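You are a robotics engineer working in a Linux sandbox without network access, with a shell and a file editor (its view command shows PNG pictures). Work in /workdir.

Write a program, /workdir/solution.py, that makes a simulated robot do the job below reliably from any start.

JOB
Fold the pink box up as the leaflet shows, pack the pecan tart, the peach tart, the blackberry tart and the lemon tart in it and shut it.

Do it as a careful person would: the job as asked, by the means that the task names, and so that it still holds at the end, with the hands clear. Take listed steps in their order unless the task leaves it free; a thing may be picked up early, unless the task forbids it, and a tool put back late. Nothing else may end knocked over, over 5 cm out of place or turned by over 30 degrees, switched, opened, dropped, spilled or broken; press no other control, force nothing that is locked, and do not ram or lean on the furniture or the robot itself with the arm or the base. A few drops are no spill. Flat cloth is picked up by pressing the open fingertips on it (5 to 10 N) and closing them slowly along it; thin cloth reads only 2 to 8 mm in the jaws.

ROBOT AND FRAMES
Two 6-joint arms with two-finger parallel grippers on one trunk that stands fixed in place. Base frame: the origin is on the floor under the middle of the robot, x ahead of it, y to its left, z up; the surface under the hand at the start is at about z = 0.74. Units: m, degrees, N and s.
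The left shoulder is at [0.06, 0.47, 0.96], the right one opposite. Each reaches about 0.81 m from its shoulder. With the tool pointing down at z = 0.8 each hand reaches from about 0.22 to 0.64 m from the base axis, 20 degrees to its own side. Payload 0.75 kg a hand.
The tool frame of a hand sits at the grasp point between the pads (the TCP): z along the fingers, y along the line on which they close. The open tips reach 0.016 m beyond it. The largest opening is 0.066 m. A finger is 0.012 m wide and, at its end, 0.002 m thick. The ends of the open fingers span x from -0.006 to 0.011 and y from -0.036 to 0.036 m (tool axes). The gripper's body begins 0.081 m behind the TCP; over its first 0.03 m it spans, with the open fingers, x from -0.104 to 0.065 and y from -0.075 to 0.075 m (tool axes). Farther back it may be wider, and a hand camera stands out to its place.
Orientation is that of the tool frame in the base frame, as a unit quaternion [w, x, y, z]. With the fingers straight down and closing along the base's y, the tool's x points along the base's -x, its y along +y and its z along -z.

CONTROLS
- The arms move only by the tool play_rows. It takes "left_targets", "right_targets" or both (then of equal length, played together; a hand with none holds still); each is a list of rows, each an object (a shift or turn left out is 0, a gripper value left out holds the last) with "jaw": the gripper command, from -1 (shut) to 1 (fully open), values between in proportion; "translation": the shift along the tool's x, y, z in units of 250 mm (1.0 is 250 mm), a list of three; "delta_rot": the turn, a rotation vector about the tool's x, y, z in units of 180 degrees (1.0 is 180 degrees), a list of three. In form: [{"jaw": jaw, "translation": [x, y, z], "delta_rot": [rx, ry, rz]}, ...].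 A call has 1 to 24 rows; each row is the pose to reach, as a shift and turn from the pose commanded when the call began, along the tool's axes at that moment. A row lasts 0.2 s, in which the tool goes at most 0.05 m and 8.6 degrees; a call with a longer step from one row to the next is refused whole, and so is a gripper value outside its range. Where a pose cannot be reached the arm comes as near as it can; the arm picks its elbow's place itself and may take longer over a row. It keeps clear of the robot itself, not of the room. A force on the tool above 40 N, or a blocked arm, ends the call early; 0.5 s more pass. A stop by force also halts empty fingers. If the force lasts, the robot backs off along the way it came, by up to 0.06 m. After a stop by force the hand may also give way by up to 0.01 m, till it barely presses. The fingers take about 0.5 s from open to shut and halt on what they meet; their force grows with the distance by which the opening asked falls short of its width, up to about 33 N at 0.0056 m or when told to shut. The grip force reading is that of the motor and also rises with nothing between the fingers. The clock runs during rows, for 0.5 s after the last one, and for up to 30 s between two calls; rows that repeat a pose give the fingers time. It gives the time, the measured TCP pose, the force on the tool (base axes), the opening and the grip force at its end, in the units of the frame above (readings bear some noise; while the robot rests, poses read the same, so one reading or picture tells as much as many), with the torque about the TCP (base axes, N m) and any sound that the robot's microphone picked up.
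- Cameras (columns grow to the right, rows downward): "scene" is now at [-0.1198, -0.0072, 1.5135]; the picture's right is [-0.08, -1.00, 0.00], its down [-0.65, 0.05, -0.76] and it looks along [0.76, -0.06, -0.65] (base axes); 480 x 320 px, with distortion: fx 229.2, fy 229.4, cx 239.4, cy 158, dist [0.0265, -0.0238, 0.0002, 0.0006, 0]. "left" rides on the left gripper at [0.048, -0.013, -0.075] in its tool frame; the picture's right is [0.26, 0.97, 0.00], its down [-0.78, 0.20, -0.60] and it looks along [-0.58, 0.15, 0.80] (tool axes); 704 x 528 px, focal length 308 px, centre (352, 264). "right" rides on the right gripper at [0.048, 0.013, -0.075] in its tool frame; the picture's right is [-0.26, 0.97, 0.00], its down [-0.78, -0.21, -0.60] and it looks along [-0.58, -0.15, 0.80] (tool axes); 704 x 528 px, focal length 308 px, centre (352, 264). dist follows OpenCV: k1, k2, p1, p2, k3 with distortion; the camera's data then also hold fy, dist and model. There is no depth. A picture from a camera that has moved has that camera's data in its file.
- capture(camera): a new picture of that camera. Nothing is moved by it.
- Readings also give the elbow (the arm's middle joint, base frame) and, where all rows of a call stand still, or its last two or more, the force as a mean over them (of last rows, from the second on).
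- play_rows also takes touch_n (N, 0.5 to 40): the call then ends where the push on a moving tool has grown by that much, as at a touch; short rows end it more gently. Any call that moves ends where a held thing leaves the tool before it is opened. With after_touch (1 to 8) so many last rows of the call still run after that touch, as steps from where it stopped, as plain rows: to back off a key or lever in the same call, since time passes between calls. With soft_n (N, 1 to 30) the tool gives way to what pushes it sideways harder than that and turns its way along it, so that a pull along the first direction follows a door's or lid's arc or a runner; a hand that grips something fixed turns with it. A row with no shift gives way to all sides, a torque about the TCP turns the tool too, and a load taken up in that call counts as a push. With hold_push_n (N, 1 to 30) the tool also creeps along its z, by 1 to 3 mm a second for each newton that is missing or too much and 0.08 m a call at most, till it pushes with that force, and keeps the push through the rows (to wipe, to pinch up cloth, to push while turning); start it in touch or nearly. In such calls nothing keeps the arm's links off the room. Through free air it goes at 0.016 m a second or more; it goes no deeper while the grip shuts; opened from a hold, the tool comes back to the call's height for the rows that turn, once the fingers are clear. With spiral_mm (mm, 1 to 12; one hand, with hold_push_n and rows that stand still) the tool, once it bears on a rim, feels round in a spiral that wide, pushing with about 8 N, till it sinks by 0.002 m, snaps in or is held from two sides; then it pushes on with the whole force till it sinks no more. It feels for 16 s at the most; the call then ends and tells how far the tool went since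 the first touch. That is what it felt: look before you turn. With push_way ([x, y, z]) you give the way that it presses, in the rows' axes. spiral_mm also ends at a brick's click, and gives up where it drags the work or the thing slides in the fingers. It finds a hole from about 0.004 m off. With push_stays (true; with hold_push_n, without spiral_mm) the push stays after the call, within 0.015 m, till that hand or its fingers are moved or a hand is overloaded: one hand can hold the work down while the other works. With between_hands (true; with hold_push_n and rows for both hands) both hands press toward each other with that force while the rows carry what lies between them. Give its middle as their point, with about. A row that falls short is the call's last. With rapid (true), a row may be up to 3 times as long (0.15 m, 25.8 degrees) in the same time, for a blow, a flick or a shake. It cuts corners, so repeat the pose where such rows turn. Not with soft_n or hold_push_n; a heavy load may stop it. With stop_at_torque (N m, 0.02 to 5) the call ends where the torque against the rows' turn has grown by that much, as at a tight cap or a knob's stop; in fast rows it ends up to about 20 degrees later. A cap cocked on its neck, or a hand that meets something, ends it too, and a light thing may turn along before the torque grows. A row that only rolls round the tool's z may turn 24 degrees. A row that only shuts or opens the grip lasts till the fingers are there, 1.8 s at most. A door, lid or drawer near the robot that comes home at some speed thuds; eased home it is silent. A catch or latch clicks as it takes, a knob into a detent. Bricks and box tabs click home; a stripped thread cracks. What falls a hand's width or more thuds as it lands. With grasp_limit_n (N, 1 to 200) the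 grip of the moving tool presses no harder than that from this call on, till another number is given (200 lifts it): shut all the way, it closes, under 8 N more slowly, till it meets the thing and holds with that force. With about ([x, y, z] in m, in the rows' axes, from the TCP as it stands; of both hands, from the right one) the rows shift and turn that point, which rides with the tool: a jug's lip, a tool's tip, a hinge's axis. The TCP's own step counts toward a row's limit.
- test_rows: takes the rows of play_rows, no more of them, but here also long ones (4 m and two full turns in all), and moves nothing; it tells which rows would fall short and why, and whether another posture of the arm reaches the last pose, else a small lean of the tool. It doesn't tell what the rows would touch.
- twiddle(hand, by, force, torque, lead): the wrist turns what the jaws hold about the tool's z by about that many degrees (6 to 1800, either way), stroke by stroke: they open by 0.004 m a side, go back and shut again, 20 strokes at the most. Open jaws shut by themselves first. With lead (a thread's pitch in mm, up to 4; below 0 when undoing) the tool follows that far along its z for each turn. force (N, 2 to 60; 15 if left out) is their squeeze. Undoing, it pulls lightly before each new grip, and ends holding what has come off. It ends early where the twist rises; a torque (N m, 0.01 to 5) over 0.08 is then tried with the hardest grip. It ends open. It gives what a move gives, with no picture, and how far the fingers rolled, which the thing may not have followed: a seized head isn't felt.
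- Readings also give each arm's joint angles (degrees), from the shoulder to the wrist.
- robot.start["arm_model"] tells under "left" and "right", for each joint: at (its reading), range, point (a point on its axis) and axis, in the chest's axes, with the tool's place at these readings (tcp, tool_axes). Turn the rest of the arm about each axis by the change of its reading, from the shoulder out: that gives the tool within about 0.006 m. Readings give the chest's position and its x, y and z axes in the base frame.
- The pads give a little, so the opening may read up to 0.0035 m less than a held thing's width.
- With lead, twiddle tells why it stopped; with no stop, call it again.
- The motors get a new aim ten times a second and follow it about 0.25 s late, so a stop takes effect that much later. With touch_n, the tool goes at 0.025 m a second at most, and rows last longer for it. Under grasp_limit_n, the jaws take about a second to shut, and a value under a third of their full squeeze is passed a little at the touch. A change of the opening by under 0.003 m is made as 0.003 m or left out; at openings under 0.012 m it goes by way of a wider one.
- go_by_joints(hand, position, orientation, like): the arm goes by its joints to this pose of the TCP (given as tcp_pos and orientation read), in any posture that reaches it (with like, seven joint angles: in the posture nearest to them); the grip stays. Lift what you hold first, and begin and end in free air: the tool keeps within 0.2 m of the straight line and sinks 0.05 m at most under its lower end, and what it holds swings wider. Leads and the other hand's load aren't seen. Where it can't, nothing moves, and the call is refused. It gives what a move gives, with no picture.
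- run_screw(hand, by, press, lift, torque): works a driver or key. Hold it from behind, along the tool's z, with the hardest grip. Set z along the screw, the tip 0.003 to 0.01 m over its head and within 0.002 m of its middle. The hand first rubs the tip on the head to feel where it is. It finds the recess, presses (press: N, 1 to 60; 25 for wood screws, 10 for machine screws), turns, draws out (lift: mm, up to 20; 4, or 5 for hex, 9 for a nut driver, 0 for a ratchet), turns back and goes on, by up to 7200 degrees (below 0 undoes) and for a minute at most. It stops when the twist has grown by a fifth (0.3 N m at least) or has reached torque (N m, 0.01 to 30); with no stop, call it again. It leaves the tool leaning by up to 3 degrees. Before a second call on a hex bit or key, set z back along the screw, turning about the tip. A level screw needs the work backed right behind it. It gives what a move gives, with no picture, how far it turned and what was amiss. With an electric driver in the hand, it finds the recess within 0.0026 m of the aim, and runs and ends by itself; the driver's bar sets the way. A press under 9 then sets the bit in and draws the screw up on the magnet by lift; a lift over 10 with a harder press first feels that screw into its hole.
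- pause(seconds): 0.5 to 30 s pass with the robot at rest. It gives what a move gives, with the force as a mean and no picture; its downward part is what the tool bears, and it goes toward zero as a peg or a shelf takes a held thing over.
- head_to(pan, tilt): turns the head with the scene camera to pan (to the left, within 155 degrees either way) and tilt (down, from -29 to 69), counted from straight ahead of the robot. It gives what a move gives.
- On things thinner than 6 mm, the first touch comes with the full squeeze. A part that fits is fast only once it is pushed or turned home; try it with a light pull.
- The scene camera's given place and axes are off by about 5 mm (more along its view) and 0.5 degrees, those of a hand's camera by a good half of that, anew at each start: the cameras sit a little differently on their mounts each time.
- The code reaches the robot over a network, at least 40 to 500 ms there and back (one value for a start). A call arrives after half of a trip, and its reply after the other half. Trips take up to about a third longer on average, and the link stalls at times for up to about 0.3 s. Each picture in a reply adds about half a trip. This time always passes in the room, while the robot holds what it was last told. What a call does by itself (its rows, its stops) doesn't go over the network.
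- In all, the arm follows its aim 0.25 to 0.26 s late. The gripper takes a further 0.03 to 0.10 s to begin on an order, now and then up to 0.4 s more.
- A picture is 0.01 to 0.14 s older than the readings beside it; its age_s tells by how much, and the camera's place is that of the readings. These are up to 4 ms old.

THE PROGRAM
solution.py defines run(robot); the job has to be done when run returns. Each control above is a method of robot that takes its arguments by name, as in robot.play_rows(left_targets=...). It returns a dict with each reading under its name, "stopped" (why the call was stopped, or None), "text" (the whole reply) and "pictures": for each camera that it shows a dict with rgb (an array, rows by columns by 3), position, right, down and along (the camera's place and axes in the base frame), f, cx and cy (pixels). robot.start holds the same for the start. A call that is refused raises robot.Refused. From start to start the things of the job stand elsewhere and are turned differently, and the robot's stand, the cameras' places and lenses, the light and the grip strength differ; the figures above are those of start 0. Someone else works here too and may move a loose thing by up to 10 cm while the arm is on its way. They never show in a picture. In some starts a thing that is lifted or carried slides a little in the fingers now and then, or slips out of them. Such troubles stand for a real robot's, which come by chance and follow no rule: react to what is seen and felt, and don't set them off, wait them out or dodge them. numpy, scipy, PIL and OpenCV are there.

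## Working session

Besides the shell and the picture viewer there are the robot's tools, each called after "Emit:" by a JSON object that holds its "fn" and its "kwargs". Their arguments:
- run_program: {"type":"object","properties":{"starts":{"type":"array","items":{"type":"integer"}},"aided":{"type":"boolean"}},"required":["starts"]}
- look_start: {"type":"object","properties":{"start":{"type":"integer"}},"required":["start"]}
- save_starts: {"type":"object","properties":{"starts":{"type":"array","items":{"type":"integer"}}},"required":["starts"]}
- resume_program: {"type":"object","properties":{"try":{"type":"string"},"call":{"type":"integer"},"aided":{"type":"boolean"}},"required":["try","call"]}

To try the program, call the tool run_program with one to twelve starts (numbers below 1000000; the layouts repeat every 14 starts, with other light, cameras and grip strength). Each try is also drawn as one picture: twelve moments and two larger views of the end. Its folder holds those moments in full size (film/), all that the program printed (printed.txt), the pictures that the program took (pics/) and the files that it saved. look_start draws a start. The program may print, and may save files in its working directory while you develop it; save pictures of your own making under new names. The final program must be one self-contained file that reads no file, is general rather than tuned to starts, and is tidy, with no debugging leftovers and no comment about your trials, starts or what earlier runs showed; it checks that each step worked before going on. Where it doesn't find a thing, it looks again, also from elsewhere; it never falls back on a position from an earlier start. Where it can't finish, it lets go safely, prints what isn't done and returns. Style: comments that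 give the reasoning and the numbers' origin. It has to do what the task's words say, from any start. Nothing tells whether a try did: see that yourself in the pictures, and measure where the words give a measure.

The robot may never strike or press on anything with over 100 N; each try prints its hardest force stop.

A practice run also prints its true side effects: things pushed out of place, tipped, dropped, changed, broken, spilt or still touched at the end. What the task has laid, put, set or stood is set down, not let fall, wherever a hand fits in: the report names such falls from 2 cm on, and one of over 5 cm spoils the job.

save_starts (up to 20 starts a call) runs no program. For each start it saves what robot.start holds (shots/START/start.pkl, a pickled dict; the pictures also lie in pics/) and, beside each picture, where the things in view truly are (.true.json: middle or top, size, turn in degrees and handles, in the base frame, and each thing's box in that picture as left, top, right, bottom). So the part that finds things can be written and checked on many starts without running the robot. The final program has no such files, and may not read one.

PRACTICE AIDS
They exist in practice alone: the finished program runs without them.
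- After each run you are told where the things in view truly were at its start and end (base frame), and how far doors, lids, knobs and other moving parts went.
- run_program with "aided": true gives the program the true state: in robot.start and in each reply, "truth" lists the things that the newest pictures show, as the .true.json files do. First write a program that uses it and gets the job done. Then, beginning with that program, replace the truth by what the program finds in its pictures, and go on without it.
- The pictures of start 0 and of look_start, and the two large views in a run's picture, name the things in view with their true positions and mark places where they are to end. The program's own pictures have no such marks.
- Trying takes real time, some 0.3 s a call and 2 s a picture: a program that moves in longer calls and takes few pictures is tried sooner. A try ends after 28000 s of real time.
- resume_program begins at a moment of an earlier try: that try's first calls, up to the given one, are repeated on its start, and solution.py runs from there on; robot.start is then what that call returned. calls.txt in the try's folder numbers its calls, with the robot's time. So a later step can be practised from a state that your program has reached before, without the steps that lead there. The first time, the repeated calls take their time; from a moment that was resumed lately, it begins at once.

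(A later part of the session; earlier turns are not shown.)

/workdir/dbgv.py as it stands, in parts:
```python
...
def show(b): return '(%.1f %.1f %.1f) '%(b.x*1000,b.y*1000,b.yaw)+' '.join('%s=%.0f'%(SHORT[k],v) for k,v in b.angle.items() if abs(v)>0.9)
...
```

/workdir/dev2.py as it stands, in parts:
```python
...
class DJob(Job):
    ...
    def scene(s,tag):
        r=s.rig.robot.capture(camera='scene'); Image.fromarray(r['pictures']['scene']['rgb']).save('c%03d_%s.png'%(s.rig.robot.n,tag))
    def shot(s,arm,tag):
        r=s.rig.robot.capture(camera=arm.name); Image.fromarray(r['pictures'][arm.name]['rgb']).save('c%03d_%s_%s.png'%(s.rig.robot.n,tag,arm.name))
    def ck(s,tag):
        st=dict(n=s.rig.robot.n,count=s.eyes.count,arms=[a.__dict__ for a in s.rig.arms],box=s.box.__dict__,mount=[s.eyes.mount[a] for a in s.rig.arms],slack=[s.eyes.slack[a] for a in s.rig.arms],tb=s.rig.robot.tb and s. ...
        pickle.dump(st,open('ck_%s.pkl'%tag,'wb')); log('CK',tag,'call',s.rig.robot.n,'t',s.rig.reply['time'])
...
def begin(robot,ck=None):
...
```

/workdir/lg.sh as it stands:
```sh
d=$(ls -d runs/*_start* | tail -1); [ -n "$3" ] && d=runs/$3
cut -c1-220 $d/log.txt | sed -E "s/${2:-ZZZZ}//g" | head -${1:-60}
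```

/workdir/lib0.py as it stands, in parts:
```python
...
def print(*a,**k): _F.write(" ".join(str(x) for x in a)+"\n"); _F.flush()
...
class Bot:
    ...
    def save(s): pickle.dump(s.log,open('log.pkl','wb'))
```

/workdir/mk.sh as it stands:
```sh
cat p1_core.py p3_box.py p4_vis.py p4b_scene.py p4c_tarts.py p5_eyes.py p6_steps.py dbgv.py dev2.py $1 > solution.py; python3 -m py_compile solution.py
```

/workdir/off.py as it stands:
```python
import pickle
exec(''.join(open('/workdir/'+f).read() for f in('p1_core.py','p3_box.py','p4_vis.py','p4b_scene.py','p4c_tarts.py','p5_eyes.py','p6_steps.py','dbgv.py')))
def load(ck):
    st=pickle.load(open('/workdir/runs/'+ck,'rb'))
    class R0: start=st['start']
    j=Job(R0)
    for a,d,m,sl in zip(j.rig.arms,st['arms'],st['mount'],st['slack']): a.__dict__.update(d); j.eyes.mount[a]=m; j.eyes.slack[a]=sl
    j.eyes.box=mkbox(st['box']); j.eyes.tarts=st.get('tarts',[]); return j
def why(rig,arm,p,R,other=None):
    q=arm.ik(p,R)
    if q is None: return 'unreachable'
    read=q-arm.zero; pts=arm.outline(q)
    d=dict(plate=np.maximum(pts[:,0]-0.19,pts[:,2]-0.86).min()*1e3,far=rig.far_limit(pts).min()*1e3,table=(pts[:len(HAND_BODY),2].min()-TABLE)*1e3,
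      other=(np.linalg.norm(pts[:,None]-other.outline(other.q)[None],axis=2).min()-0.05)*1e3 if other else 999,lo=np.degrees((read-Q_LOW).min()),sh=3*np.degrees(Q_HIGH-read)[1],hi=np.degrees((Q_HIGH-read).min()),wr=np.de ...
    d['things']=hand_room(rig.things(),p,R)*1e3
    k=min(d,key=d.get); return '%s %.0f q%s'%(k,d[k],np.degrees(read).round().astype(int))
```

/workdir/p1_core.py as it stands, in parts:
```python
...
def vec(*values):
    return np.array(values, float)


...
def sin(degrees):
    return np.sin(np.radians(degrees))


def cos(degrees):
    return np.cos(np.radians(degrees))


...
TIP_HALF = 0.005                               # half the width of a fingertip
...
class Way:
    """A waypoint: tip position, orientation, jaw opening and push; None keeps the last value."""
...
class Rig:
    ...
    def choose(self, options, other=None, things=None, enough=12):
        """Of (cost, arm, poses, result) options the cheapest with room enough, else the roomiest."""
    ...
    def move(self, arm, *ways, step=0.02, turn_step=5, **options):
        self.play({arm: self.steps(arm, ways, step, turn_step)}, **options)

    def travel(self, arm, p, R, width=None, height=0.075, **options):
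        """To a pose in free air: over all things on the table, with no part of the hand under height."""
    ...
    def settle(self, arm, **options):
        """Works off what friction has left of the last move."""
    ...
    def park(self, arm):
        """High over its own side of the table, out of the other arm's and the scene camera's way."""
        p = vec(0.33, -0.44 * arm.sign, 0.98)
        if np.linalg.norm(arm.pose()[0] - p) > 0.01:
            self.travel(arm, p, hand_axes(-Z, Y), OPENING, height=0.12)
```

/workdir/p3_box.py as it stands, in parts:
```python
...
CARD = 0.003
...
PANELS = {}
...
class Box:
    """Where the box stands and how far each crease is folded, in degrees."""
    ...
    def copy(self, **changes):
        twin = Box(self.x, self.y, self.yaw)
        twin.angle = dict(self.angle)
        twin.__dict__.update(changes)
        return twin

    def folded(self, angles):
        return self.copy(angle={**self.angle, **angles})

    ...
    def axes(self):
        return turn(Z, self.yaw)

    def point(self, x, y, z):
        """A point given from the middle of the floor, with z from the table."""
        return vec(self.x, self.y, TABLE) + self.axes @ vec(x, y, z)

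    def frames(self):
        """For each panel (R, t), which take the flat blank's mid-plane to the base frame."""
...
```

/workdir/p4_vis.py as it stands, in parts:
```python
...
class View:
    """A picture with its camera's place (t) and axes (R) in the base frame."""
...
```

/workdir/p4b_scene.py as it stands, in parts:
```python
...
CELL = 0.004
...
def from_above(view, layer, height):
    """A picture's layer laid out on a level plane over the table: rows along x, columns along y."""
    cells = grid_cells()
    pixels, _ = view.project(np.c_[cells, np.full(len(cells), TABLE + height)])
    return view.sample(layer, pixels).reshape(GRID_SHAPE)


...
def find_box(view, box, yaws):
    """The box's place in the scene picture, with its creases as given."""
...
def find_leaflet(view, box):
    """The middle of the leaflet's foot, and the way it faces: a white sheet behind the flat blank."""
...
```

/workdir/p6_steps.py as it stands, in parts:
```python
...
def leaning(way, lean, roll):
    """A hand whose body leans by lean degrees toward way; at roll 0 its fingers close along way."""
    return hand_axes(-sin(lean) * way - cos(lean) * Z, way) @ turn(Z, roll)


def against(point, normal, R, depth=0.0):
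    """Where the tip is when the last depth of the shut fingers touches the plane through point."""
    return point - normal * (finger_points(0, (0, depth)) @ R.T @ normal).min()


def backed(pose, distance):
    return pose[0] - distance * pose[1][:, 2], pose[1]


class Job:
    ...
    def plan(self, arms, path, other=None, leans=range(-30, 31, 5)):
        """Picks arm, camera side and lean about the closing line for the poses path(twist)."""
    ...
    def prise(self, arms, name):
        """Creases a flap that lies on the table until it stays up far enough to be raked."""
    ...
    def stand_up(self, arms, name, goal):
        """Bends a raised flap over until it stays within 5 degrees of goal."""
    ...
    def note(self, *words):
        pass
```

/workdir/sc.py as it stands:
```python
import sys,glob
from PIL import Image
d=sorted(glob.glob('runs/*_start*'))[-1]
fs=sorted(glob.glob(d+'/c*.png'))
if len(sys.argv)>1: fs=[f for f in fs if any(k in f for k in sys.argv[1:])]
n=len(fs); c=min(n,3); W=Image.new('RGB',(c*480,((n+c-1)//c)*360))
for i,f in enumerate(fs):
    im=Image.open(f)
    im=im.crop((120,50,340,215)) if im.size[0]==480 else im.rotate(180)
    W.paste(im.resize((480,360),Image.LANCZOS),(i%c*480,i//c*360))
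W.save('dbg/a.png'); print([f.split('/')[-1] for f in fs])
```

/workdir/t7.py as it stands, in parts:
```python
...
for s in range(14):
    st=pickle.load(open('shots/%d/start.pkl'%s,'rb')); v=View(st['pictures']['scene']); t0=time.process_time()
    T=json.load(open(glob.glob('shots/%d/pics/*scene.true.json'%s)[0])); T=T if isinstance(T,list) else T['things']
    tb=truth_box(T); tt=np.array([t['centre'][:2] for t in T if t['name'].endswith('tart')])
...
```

```bash
cd /workdir
cat > e2.py <<'E'
def main(robot):
    j,done=begin(robot,'065_start8/ck_packed.pkl'); rig,eyes=j.rig,j.eyes; L,R=rig.arms
    box=j.box; back=box.axes@Y; across=box.axes@X; bw=box.angle['back wall']
    def front(twist,y,z,lean):
        Rm=leaning(-back,lean,0)@twist
        return against(box.point(0,y,z),-back,Rm)+TIP_HALF*abs(Rm[2,0])*Z,Rm
    rows=[(-0.083,0.042,50),(-0.115,0.06,50),(-0.115,0.058,25),(-0.07,0.058,25)]
    tw=j.plan([R],lambda t:[front(t,*r) for r in rows])[1]
    stop,out,ready,tuck=[front(tw,*r) for r in rows]
    rig.travel(R,*out,0)
    rig.move(R,Way(stop[0]-0.004*back),Way()); rig.settle(R); rig.move(R,Way(*stop),Way()); j.note('stop',R)
    def corner(name,a,b):
        F,t=box.folded({'back wall':a,'lid':b}).frames()[name]; return t+F@vec(0,PANELS[name][1][:,1].max(),-CARD/2)
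    def behind(Rm,a,b,depth):
        e=max(a+b,67); d=cos(e)*back+sin(e)*Z
        return against(corner('lid',a,b)-depth*d,sin(e)*back-cos(e)*Z,Rm)
    A=[(a,max(0,(a-30)/8),0.055) for a in (bw-6,30,40,50,60,70,80,90)]
    D=[(90,b,d) for b,d in ((20,0.053),(30,0.051),(40,0.05),(50,0.05),(60,0.05),(70,0.05),(79,0.05),(85,0.045),(90,0.04))]
    opts=[]
    for lean,roll in product((42,38,34),(90,270)):
        Rm=leaning(back,lean,roll); poses=[(behind(Rm,*s),Rm) for s in A+D]
        if Rm[2,0]>0: opts.append((42-lean,L,poses,Rm))
    Rm=rig.choose(opts,things=np.zeros((0,3)))
    first=behind(Rm,*A[0]); rig.travel(L,first+0.07*back+0.03*Z,Rm,0); rig.move(L,Way(first+0.02*back))
    def go(st,push=0*Z,n=1):
        rig.move(L,*[Way(behind(Rm,*s),push=push) for s in st],*[Way()]*n,step=0.008); j.note(str(st[-1]),L)
    go(A); go(D[:4]); go(D[4:6]); j.scene('e20')
    rig.move(R,Way(*out),Way(*ready),Way()); j.note('ready',R); j.ck('C')
    for y in (-0.095,-0.085,-0.077,-0.07):
        rig.move(R,Way(*front(tw,y,0.058,25),push=2*back*(y>-0.09)),Way(),step=0.005); j.note('tuck %g'%y,R)
    j.scene('tuck'); j.shot(R,'tuck')
    go(D[6:7]); j.note('R',R); j.ck('D')
    rig.move(R,Way(push=0*Z),Way(*ready),Way(*backed(ready,0.05))); j.note('R off',L)
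    go(D[7:8],-2*Z); go(D[8:],-1*back-8*Z,10); j.scene('shut'); j.ck('shut')
    rig.move(L,Way(push=0*Z),Way(behind(Rm,*D[-1])+0.01*Z),Way()); j.note('lift10',L)
    rig.move(L,Way(behind(Rm,*D[-1])+0.08*Z),Way()); j.note('lift80',L); j.scene('end')
    robot.pause(seconds=30); j.scene('end2'); j.note('30s')
E
sh mk.sh e2.py
```

```text
(no output)
```

Emit:
{"fn": "resume_program", "kwargs": {"try": "065_start8", "call": 567, "aided": true}}

```text
start 8: the program ran to its end; ended at 1255 s after 28 calls; force stops 0; side effects: none; picture: runs/066_start8/film.png
truly, at the start (base frame, m): pink box middle [0.445, 0.049, 0.741], turned 1.0 degrees; pecan tart middle [0.453, -0.267, 0.755], turned -179.0 degrees; pink box inside top [0.445, 0.051, 0.743], turned 1.0 degrees; peach tart middle [0.371, -0.269, 0.755], turned -142.0 degrees; blackberry tart middle [0.455, -0.357, 0.755], turned -105.0 degrees; lemon tart middle [0.373, -0.359, 0.755], turned -68.0 degrees; small baking sheet middle [0.413, -0.313, 0.744], turned -179.0 degrees; pink box left side middle [0.343, 0.048, 0.741], turned to -0.0 degrees (shut 90.0, open 0.0); pink box left front ear middle [0.344, -0.059, 0.741], turned to -0.0 degrees (shut 90.0, open 0.0); pink box left back ear middle [0.342, 0.155, 0.741], turned to 0.0 degrees (shut 90.0, open 0.0); pink box front wall middle [0.446, -0.058, 0.741], turned to -0.0 degrees (shut 90.0, open 0.0); pink box wall top middle [0.446, -0.087, 0.741], turned to -0.0 degrees (shut 90.0, open 0.0); pink box inner wall middle [0.446, -0.115, 0.741], turned to 0.0 degrees (shut 90.0, open 0.0); pink box back wall middle [0.444, 0.157, 0.741], turned to -0.0 degrees (shut 90.0, open 0.0); pink box left lid wing middle [0.351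, 0.261, 0.741], turned to 0.0 degrees (shut 90.0, open 0.0); pink box right side middle [0.547, 0.05, 0.741], turned to -0.0 degrees (shut 90.0, open 0.0)
truly, at the end (base frame, m): pink box middle [0.422, -0.047, 0.741], turned 1.0 degrees; pink box inside top [0.422, -0.045, 0.743], turned 1.0 degrees; pink box wall top middle [0.423, -0.125, 0.793], turned to 80.0 degrees (shut 90.0, open 0.0); pink box lid middle [0.421, -0.041, 0.789], turned to 93.2 degrees (shut 90.0, open 0.0); pink box front wall middle [0.423, -0.129, 0.767], turned to 89.5 degrees (shut 90.0, open 0.0); pink box inner wall middle [0.423, -0.122, 0.768], turned to 99.1 degrees (shut 90.0, open 0.0); pink box lid flap middle [0.422, -0.118, 0.765], turned to 86.9 degrees (shut 90.0, open 0.0); pink box left lid wing middle [0.35, -0.044, 0.77], turned to 91.8 degrees (shut 90.0, open 0.0); pink box right lid wing middle [0.493, -0.043, 0.77], turned to 91.9 degrees (shut 90.0, open 0.0); pink box left side middle [0.345, -0.048, 0.767], turned to 89.5 degrees (shut 90.0, open 0.0); pink box right side middle [0.498, -0.046, 0.767], turned to 89.5 degrees (shut 90.0, open 0.0); pink box back wall middle [0.42, 0.035, 0.767], turned to 89.1 degrees (shut 90.0, open 0.0); pink box left back ear middle [0.372, 0.031, 0.767], turned to 89.5 degrees (shut 90.0, open 0.0); small baking sheet middle [0.413, -0.313, 0.744], turned -179.0 degrees; leaflet middle [0.765, 0.005, 0.873], turned -103.0 degrees
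truly, parts that move: pink box left side turns from 90 (shut) to 0 (open) degrees: -0 at the start, -0 to 91.4 on the way, 89.5 at the end; pink box left front ear turns from 90 (shut) to 0 (open) degrees: -0 at the start, -0 to -0 on the way, -0 at the end; pink box left back ear turns from 90 (shut) to 0 (open) degrees: 0 at the start, 0 to 91 on the way, 89.5 at the end; pink box front wall turns from 90 (shut) to 0 (open) degrees: -0 at the start, -0 to 89.5 on the way, 89.5 at the end; pink box wall top turns from 90 (shut) to 0 (open) degrees: -0 at the start, -0 to 80 on the way, 80 at the end; pink box inner wall turns from 90 (shut) to 0 (open) degrees: 0 at the start, 0 to 99.4 on the way, 99.1 at the end; pink box back wall turns from 90 (shut) to 0 (open) degrees: -0 at the start, -0.3 to 90.5 on the way, 89.1 at the end; pink box left lid wing turns from 90 (shut) to 0 (open) degrees: 0 at the start, 0 to 156.4 on the way, 91.8 at the end
```

```bash
cd /workdir && sh lg.sh 80 ' (S[-+]|FE[-+]|FW|BE[-+]|IW)=[0-9]+' | grep -v "^TARTS\|^LOOK" | cut -c1-150; python3 sc.py
```

```text
#571 stop R e[ 0.2 -0.7 -0.2] F[-4 -3  5] w0.0 (420.0 -42.0 1.0) WT=80 BW=24 FL=63
#575 (90, 7.5, 0.055) L e[ 2.   2.  -1.5] F[-6  5  1] w0.0 (420.0 -43.0 1.0) WT=80 BW=90 LID=7 W+=92 W-=92 FL=63
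#576 (90, 50, 0.05) L e[ 3.3  3.  -0.8] F[-5  8  2] w0.0 (420.0 -43.0 1.0) WT=80 BW=90 LID=49 W+=92 W-=92 FL=63
#577 (90, 70, 0.05) L e[ 3.3  2.1 -0.4] F[-6  7  3] w0.0 (420.0 -43.0 1.0) WT=80 BW=90 LID=69 W+=92 W-=92 FL=63
#579 ready R e[-0.1 -0.1 -0.4] F[-3 -1 -2] w0.0 (420.0 -43.0 1.0) WT=80 BW=90 LID=70 W+=92 W-=92 FL=63
CK C call 579 t 1207.7
#580 tuck -0.095 R e[ 0.3 -1.4  0. ] F[-6 -4  2] w0.0 (420.0 -43.0 1.0) WT=80 BW=90 LID=70 W+=92 W-=92 FL=63
#581 tuck -0.085 R e[ 1.1 -4.9 -3.2] F[-6 -8 -1] w0.0 (420.0 -43.0 1.0) WT=80 BW=90 LID=69 W+=92 W-=92 FL=70
#582 tuck -0.077 R e[-0.1 -2.2 -2.9] F[-5 -6 -1] w0.0 (420.0 -44.0 1.0) WT=80 BW=90 LID=69 W+=92 W-=92 FL=88
#583 tuck -0.07 R e[-0.5 -0.6 -1.3] F[-7 -7 -1] w0.0 (421.0 -44.0 1.0) WT=80 BW=90 LID=69 W+=92 W-=92 FL=101
#586 (90, 79, 0.05) L e[4.6 1.4 2.8] F[-6  8  4] w0.0 (421.0 -45.0 1.0) WT=80 BW=90 LID=77 W+=92 W-=92 FL=104
#586 R R e[-0.6 -0.1 -1.5] F[-6 -6  0] w0.0 (421.0 -45.0 1.0) WT=80 BW=90 LID=77 W+=92 W-=92 FL=104
CK D call 586 t 1214.6
#587 R off L e[4.5 0.9 1.4] F[-4  6  4] w0.0 (421.0 -45.0 1.0) WT=80 BW=89 LID=79 W+=92 W-=92 FL=95
#588 (90, 85, 0.045) L e[ 4.1  3.5 -2.7] F[-6  8  4] w0.0 (421.0 -45.0 1.0) WT=80 BW=89 LID=87 W+=92 W-=92 FL=92
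#589 (90, 90, 0.04) L e[ 3.9  4.5 -4.3] F[-5  8 10] w0.0 (422.0 -47.0 1.0) WT=80 BW=90 LID=92 W+=92 W-=92 FL=88
CK shut call 590 t 1220.8
#591 lift10 L e[ 2.3 -1.9  4.9] F[ 9 -8 -5] w0.0 (422.0 -47.0 1.0) WT=80 BW=89 LID=93 W+=92 W-=92 FL=87
#592 lift80 L e[-2.6 -0.2 -0.9] F[ 2  0 -5] w0.0 (422.0 -47.0 1.0) WT=80 BW=89 LID=93 W+=92 W-=92 FL=87
#594 30s  (422.0 -47.0 1.0) WT=80 BW=89 LID=93 W+=92 W-=92 FL=87
['c578_e20.png', 'c584_tuck.png', 'c585_tuck_right.png', 'c590_shut.png', 'c593_end.png', 'c594_end2.png']
```

View /workdir/dbg/a.png

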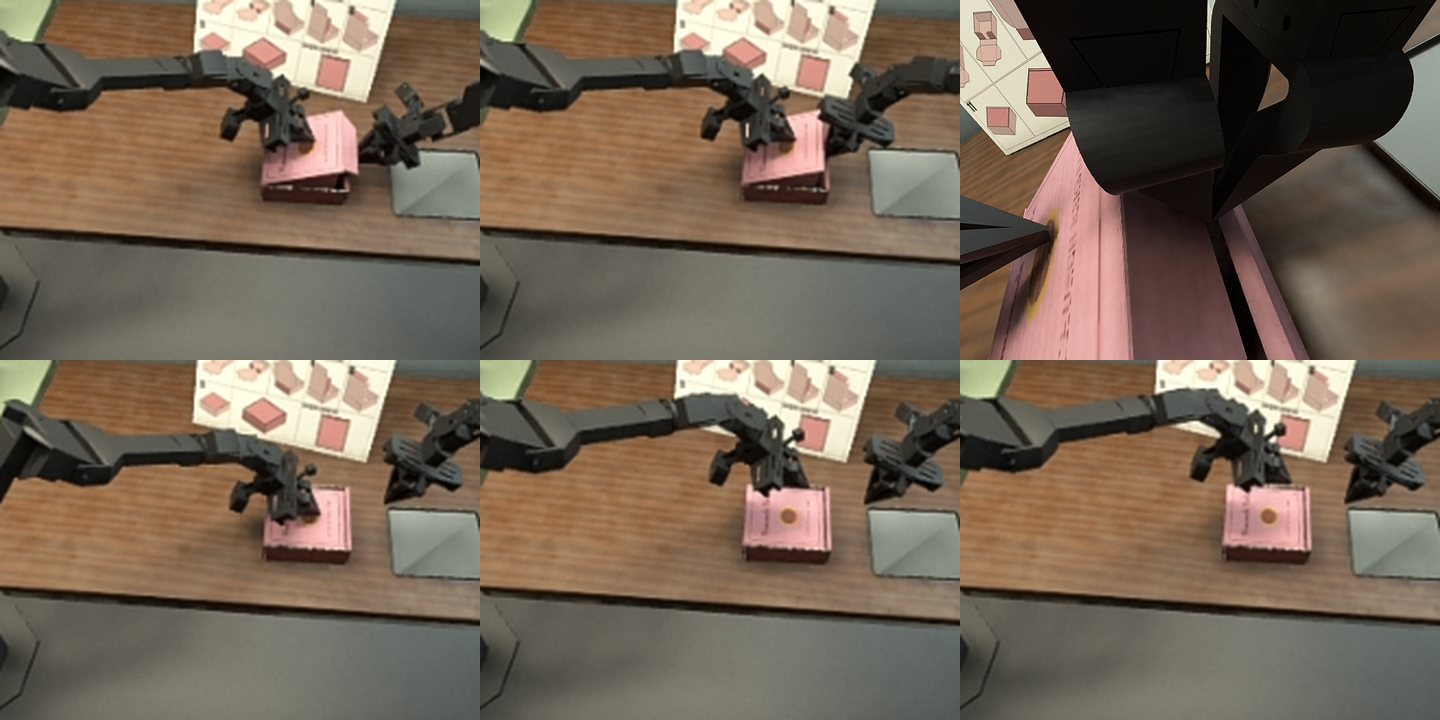

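```bash
cd /workdir
cp e2.py old/e2_shut.py; sed -n 1,224p p4_vis.py
```

```text
# ---------------------------------------------------------------- pictures

# Where the open fingers stand in the left camera's picture; the right one's is its mirror image.
FINGER_PIXELS = [[(0, 150), (255, 150), (262, 205), (150, 400), (110, 528), (0, 528)],
                 [(435, 205), (470, 205), (704, 335), (704, 528), (440, 528), (425, 260)]]


class View:
    """A picture with its camera's place (t) and axes (R) in the base frame."""

    def __init__(self, picture, hand=None):
        self.rgb = picture["rgb"]
        self.focal = vec(picture["f"], picture.get("fy", picture["f"]))
        self.centre = vec(picture["cx"], picture["cy"])
        self.dist = np.array(picture["dist"], float) if "dist" in picture else None
        u, _, v = np.linalg.svd(np.stack([picture["right"], picture["down"], picture["along"]], 1))
        self.R, self.t = u @ v, np.array(picture["position"], float)
        self.slack = vec(0.008, 0.008, 0.008, 0.012, 0.012, 0.012)   # doubt about t (m) and R (rad)
        self.smooth = cv2.GaussianBlur(self.rgb.astype("f4"), (0, 0), 0.7)
        red, green, blue = np.moveaxis(np.log(self.smooth + 12), 2, 0)
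        # Differences of logarithms don't change with the light: about 0.15 on the card and 0 on
        # wood, paper and the card's grey cut edge.
        self.pink = (red + blue) / 2 - green
        self.light = np.log(self.smooth @ vec(0.4, 0.1, 0.5).astype("f4") + 25)
        self.clear = np.ones(self.rgb.shape[:2], "u1")
        if hand:
            cv2.fillPoly(self.clear, [np.array(p, "i4") for p in FINGER_PIXELS], 0)
            self.clear = np.ascontiguousarray(self.clear[:, ::-1] if hand == "right" else self.clear)

    def project(self, points, shift=np.zeros(6)):
        """Pixel coordinates (array indices) and depth, with the camera moved by shift."""
        c = (points - self.t - shift[:3]) @ (rot(shift[3:]) @ self.R)
        xy = c[:, :2] / np.maximum(c[:, 2:], 1e-3)
        if self.dist is not None:
            r2 = np.minimum((xy ** 2).sum(1, keepdims=True), 2)
            xy = xy * (1 + self.dist[0] * r2 + self.dist[1] * r2 ** 2)
        return xy * self.focal + self.centre - 0.5, c[:, 2]

    def placed(self, t, R):
        twin = copy.copy(self)
        twin.t, twin.R = t, R
        return twin

    def shifted(self, shift):
        return self.placed(self.t + shift[:3], rot(shift[3:]) @ self.R)

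    def sample(self, layer, pixels):
        return map_coordinates(layer, [pixels[..., 1], pixels[..., 0]], order=1, mode="nearest")

    def shows(self, pixels, depth):
        height, width = self.clear.shape
        inside = (depth > 0.03) & (pixels > 4).all(1) & (pixels < [width - 5, height - 5]).all(1)
        index = np.where(inside[:, None], pixels, 0).astype(int)
        return inside & (self.clear[index[:, 1], index[:, 0]] > 0)


def _edge_samples():
    """Points every 4 mm round all panels: panel, place, way along, and the crease there, if any."""
    rows = []
    creases = {name: PANELS[name][1][:2] for name in CREASES}
    for index, (name, (_, outline)) in enumerate(PANELS.items()):
        own = [c for c in CREASES if name in (c, PANELS[c][0])]
        for a, b in zip(outline, np.roll(outline, -1, 0)):
            count = int(np.linalg.norm(b - a) / 0.004)
            for p in a + (b - a) * (np.arange(count)[:, None] + 0.5) / max(count, 1):
                crease = -1
                for c in own:
                    start, end = creases[c]
                    f = np.clip((p - start) @ (end - start) / ((end - start) @ (end - start)), 0, 1)
                    if np.linalg.norm(start + f * (end - start) - p) < 0.001:
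                        crease = CREASES.index(c)
                rows.append([index, crease, *p, 0, *unit(b - a), 0])
    rows = np.array(rows)
    return rows[:, 0].astype(int), rows[:, 1].astype(int), rows[:, 2:5], rows[:, 5:8]


EDGE_PANEL, EDGE_CREASE, EDGE_PLACE, EDGE_ALONG = _edge_samples()
HULLS = [cv2.convexHull(outline.astype("f4"))[:, 0].astype(float) for _, outline in PANELS.values()]


def panel_frames(box):
    frames = box.frames()
    return np.array([frames[name][0] for name in PANELS]), np.array([frames[name][1] for name in PANELS])


def hidden(points, eye, Rs, ts, own=-1):
    """Which points lie behind a panel other than their own."""
    covered = np.zeros(len(points), bool)
    for index, hull in enumerate(HULLS):
        a, b = (points - ts[index]) @ Rs[index], (eye - ts[index]) @ Rs[index]
        top = np.sign(b[2]) * CARD / 2
        crosses = (own != index) & ((a[:, 2] - top) * np.sign(b[2]) < -0.0008)
        if crosses.any():
            a = a[crosses]
            hit = (a + (b - a) * ((top - a[:, 2]) / (b[2] - a[:, 2] + 1e-12))[:, None])[:, None, :2] - hull
            side = np.roll(hull, -1, 0) - hull
            inside = (side[:, 0] * hit[..., 1] - side[:, 1] * hit[..., 0]) / np.linalg.norm(side, axis=1)
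            covered[crosses] |= inside.min(1) > -0.0005
    return covered


class Outline:
    """The edges of the box's faces that a view should show, and where the picture has them."""

    def __init__(self, view, box, panels=None):
        self.view = view
        Rs, ts = panel_frames(box)
        fold = np.r_[[box.angle[name] for name in CREASES], 0][EDGE_CREASE]
        keep = (EDGE_CREASE < 0) | (fold > 40)          # a crease shows only once it is well folded
        if panels is not None:
            keep &= np.isin(EDGE_PANEL, [list(PANELS).index(name) for name in panels])
        panel, along, fold = EDGE_PANEL[keep], EDGE_ALONG[keep], fold[keep]
        R, t = Rs[panel], ts[panel]
        outward = np.cross(along, Z)
        sight = view.t - np.einsum("nij,nj->ni", R, EDGE_PLACE[keep]) - t
        facing = (sight * R[:, :, 2]).sum(1) / np.linalg.norm(sight, axis=1)
        face = np.sign(facing)[:, None]
        # At a crease the inner faces meet short of it, and the outer ones go round it.
        mitre = np.minimum(np.tan(np.radians(fold / 2)), np.where(facing > 0, 3, 0.5))[:, None]
        place = EDGE_PLACE[keep] + CARD / 2 * face * (Z - mitre * outward)
        points = np.einsum("nij,nj->ni", R, place) + t
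        pixels, depth = view.project(points)
        tangent = view.project(points + 1e-4 * np.einsum("nij,nj->ni", R, along))[0] - pixels
        across = view.project(points + 1e-4 * np.einsum("nij,nj->ni", R, outward))[0] - pixels
        normal = tangent[:, ::-1] * [1, -1] / (np.linalg.norm(tangent, axis=1, keepdims=True) + 1e-12)
        normal *= np.sign((normal * across).sum(1))[:, None]
        # Inside a fold there is no edge to see, and a face seen edge-on is too narrow.
        seen = view.shows(pixels, depth) & (abs(facing) > 0.15) & ((fold == 0) | (facing < 0))
        seen[seen] = ~hidden(points[seen], view.t, Rs, ts, panel[seen])
        self.panel, self.place, self.pixels, self.normal = panel[seen], place[seen], pixels[seen], normal[seen]
        # A crease is rounded, and a face that hangs over lies in deep shade.
        self.weight = (np.where(fold == 0, 1.0, 0.3) * np.where(face[:, 0] * R[:, 2, 2] < -0.1, 0.3, 1))[seen]

    def search(self, reach):
        """Within reach pixels across each edge: where the pink face ends, and how clearly (0 to 1)."""
        view = self.view
        stride = 0.5 if reach < 10 else 1.0
        offsets = np.arange(-reach - 3, reach + 3.01, stride)
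        line = self.pixels[:, None] + self.normal[:, None] * offsets[:, None]
        pink, light = view.sample(view.pink, line), view.sample(view.light, line)
        one, n = int(1 / stride), len(offsets) - int(6 / stride)
        pink, light = ([layer[:, k * one:k * one + n] for k in range(7)] for layer in (pink, light))
        inner = (pink[0] + pink[1]) / 2
        fade = (pink[1] + pink[2] - pink[4] - pink[5]) / 2
        step = light[2] - light[4]
        strength = np.maximum(fade, 0) / 0.12 + np.minimum(abs(step), 1.2) / 0.5
        # The face must be pink and lit; black beyond it is a finger, not the card's end.
        strength *= np.clip((inner - 0.03) / 0.04, 0, 1) * (light[1] > np.log(58))
        strength *= np.where((light[6] < np.log(52)) & (light[1] > np.log(100)), 0.2, 1)
        offsets = offsets[3 * one:3 * one + n]
        best = np.clip((strength * np.exp(-0.5 * (offsets / (0.9 * reach)) ** 2)).argmax(1), 1, n - 2)
        a, b, c = (strength[np.arange(len(best)), best + k] for k in (-1, 0, 1))
        found = offsets[best] + stride * np.clip(0.5 * (a - c) / np.minimum(a - 2 * b + c, -1e-6), -1, 1)
        self.target = self.pixels + self.normal * found[:, None]
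        self.clarity = np.clip((b - 0.2) / 0.5, 0, 1) * (b >= np.maximum(a, c) * 0.9)
        return self

    def misfit(self, frames, shift):
        Rs, ts = frames
        points = np.einsum("nij,nj->ni", Rs[self.panel], self.place) + ts[self.panel]
        return ((self.view.project(points, shift)[0] - self.target) * self.normal).sum(1)


def support(views, box, panels=None, reach=2.0):
    """How many of the edge points that should show are found, and how many should show."""
    outlines = [Outline(view, box, panels).search(reach) for view in views]
    return sum(o.clarity @ o.weight for o in outlines), sum(o.weight.sum() for o in outlines)


def borne_out(views, box, panels, least):
    found, due = support(views, box, panels)
    return found > max(least, 0.6 * due)


def changed(box, changes):
    """The box with x, y, yaw and crease angles changed by the given amounts."""
    moved = box.copy(**{k: getattr(box, k) + v for k, v in changes.items() if k not in CREASES})
    return moved.folded({k: box.angle[k] + v for k, v in changes.items() if k in CREASES})


def linearise(outlines, box, doubt):
    """The misfits, and how they change per spread of each unknown: the box's, then the cameras'."""
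    def misfits(frames, shifts):
        return np.concatenate([o.misfit(frames, s) for o, s in zip(outlines, shifts)])

    frames, still = panel_frames(box), np.zeros((len(outlines), 6))
    slack = np.concatenate([o.view.slack for o in outlines])
    misfit = misfits(frames, still)
    columns = [misfits(panel_frames(changed(box, {k: 1e-3 * v})), still) for k, v in doubt.items()]
    columns += [misfits(frames, d.reshape(-1, 6)) for d in 1e-3 * np.diag(slack)]
    return misfit, (np.array(columns) - misfit).T / 1e-3


def refine(views, box, doubt, reaches=(12, 8, 5, 3, 2, 2), panels=None):
    """Fits the box, and small shifts of the cameras, to the edges.

    doubt gives the prior spread of what may change: "x" and "y" in m, "yaw" and creases in
    degrees. Returns the box, the shifted views and the spread that is left.
    """
    count = len(doubt)
    spread = np.r_[list(doubt.values()), np.concatenate([view.slack for view in views])]

    def state(x):
        shifts = (x * spread)[count:].reshape(-1, 6)
        return changed(box, dict(zip(doubt, x * spread))), [v.shifted(s) for v, s in zip(views, shifts)]

    x = np.zeros(len(spread))
    for reach in reaches:
        current, shifted = state(x)
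        outlines = [Outline(view, current, panels).search(reach) for view in shifted]
        trust = np.concatenate([o.clarity * o.weight for o in outlines])
        misfit, J = linearise(outlines, current, doubt)
        scale, change = max(0.8, 0.3 * reach), np.zeros_like(x)
        for wide in (2, 2, 1, 1, 1, 1):
            # Neighbouring points err together, so each counts as a third of a measurement.
            w = trust / (1 + ((misfit + J @ change) / (wide * scale)) ** 2) ** 2 / scale ** 2 / 3
            A = J.T @ (J * w[:, None]) + np.eye(len(x))
            change = -np.linalg.solve(A, J.T @ (w * misfit) + x)
        x = x + change
    return (*state(x), dict(zip(doubt, np.sqrt(np.diag(np.linalg.inv(A))) * spread)))
```

```bash
cd /workdir && ls shots | tr '\n' ' '; ls shots/1 shots/1/pics; cat > t11.py <<'E'
from off import *
import json,glob
ims=[]
for n in range(14):
    st=pickle.load(open('shots/%d/start.pkl'%n,'rb')); v=View(st['pictures']['scene'])
    T=json.load(open(glob.glob('shots/%d/pics/*scene.true.json'%n)[0])); T=T if isinstance(T,list) else T.get('things',T)
    d={t['name']:t for t in T}
    lf=d.get('leaflet'); tr=d.get('small baking sheet')
    box,sc=find_box(v,Box(0,0,0),np.arange(-180,180,5))
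    foot,ax,s2=find_leaflet(v,box)
    print(n,show(box),'leaf',foot[:2].round(3),round(np.degrees(np.arctan2(ax[1,0],ax[0,0]))),'%.1f'%s2,'| true',lf and (lf['centre'],lf.get('turn',lf.get('yaw')),lf.get('size')),'tray',tr and tr['centre'][:2])
    im=np.dstack([from_above(v,v.rgb[...,c].astype('f4'),0) for c in range(3)]).astype('u1')[::-1,::-1].copy()
    def px(p): return (int(399-(p[1]+0.8)/CELL),int(299-(p[0]+0.1)/CELL))
    cv2.line(im,px(foot+0.19*ax[:,1]),px(foot-0.19*ax[:,1]),(0,255,0),1)
    for x in (0.2,0.4,0.6): cv2.line(im,px((x,0.8)),px((x,0.76)),(255,255,0),1)
    cv2.circle(im,px((0.43,0.2)),2,(0,0,255),-1); cv2.putText(im,str(n),(5,80),0,0.6,(255,255,0),2)
    ims.append(im[60:270,10:360])
ims+= [ims[0]*0]*2
Image.fromarray(np.vstack([np.hstack(ims[k:k+4]) for k in range(0,16,4)])).save('dbg/a.png')
E
python3 t11.py
```

```text
0 1 10 11 12 13 2 3 4 5 6 7 8 9 shots/1:
pics
start.pkl

shots/1/pics:
000_left.json
000_left.png
000_left.true.json
000_right.json
000_right.png
000_right.true.json
000_scene.json
000_scene.png
000_scene.true.json
0 (456.0 64.0 5.0)  leaf [0.848 0.292] 30 0.9 | true None tray [0.421, -0.307]
1 (440.0 196.0 -159.0)  leaf [0.58  0.364] 18 0.7 | true None tray None
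2 (360.0 52.0 -15.0)  leaf [0.732 0.14 ] 30 1.7 | true None tray [0.405, -0.31]
3 (472.0 248.0 23.0)  leaf [0.636 0.204] 6 1.0 | true None tray [0.558, -0.274]
4 (400.0 80.0 -31.0)  leaf [0.648 0.224] -6 1.1 | true None tray [0.537, -0.304]
5 (476.0 68.0 -9.0)  leaf [0.84  0.112] 24 1.0 | true None tray [0.459, -0.32]
6 (460.0 4.0 6.0)  leaf [0.812 0.172] 27 1.2 | true None tray [0.391, -0.33]
7 (412.0 24.0 44.0)  leaf [0.772 0.192] 30 1.4 | true None tray [0.392, -0.302]
8 (440.0 48.0 0.0)  leaf [ 0.64  -0.084] -12 0.8 | true None tray [0.413, -0.313]
9 (484.0 24.0 7.0)  leaf [0.848 0.012] -9 0.5 | true None tray [0.438, -0.291]
10 (428.0 112.0 19.0)  leaf [0.836 0.212] 27 1.3 | true None tray [0.485, -0.293]
11 (428.0 80.0 -7.0)  leaf [0.664 0.036] -12 0.9 | true None tray [0.536, -0.29]
12 (456.0 160.0 179.0)  leaf [ 0.56 -0.18] -27 0.4 | true None tray [0.569, -0.313]
13 (344.0 60.0 5.0)  leaf [0.848 0.38 ] 30 0.7 | true None tray [0.441, -0.282]
```

View /workdir/dbg/a.png

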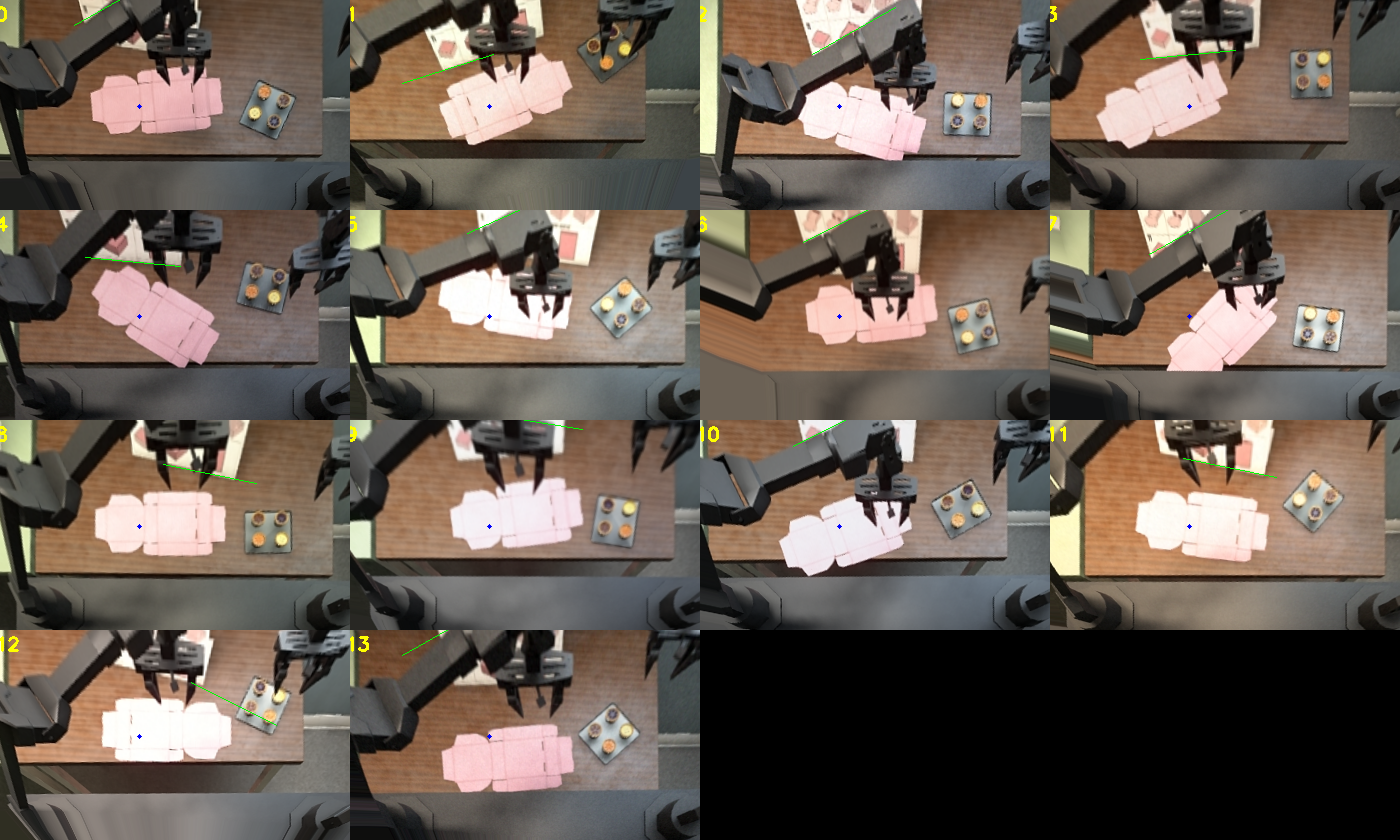

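```bash
cd /workdir && cat > e3.py <<'E'
def main(robot):
    j,done=begin(robot); rig,eyes=j.rig,j.eyes; L,R=rig.arms
    rig.things=lambda: np.zeros((0,3))
    for a in rig.arms: rig.park(a)
    r=rig.robot.capture(camera='scene'); pickle.dump(dict(pic=r['pictures']['scene'],T=r.get('truth'),head=robot.start.get('head pan, tilt')),open('over.pkl','wb'))
    r=rig.robot.head_to(pan=8,tilt=45); r=rig.robot.capture(camera='scene'); pickle.dump(dict(pic=r['pictures']['scene'],T=r.get('truth')),open('over2.pkl','wb'))
E
sh mk.sh e3.py
```

```text
(no output)
```

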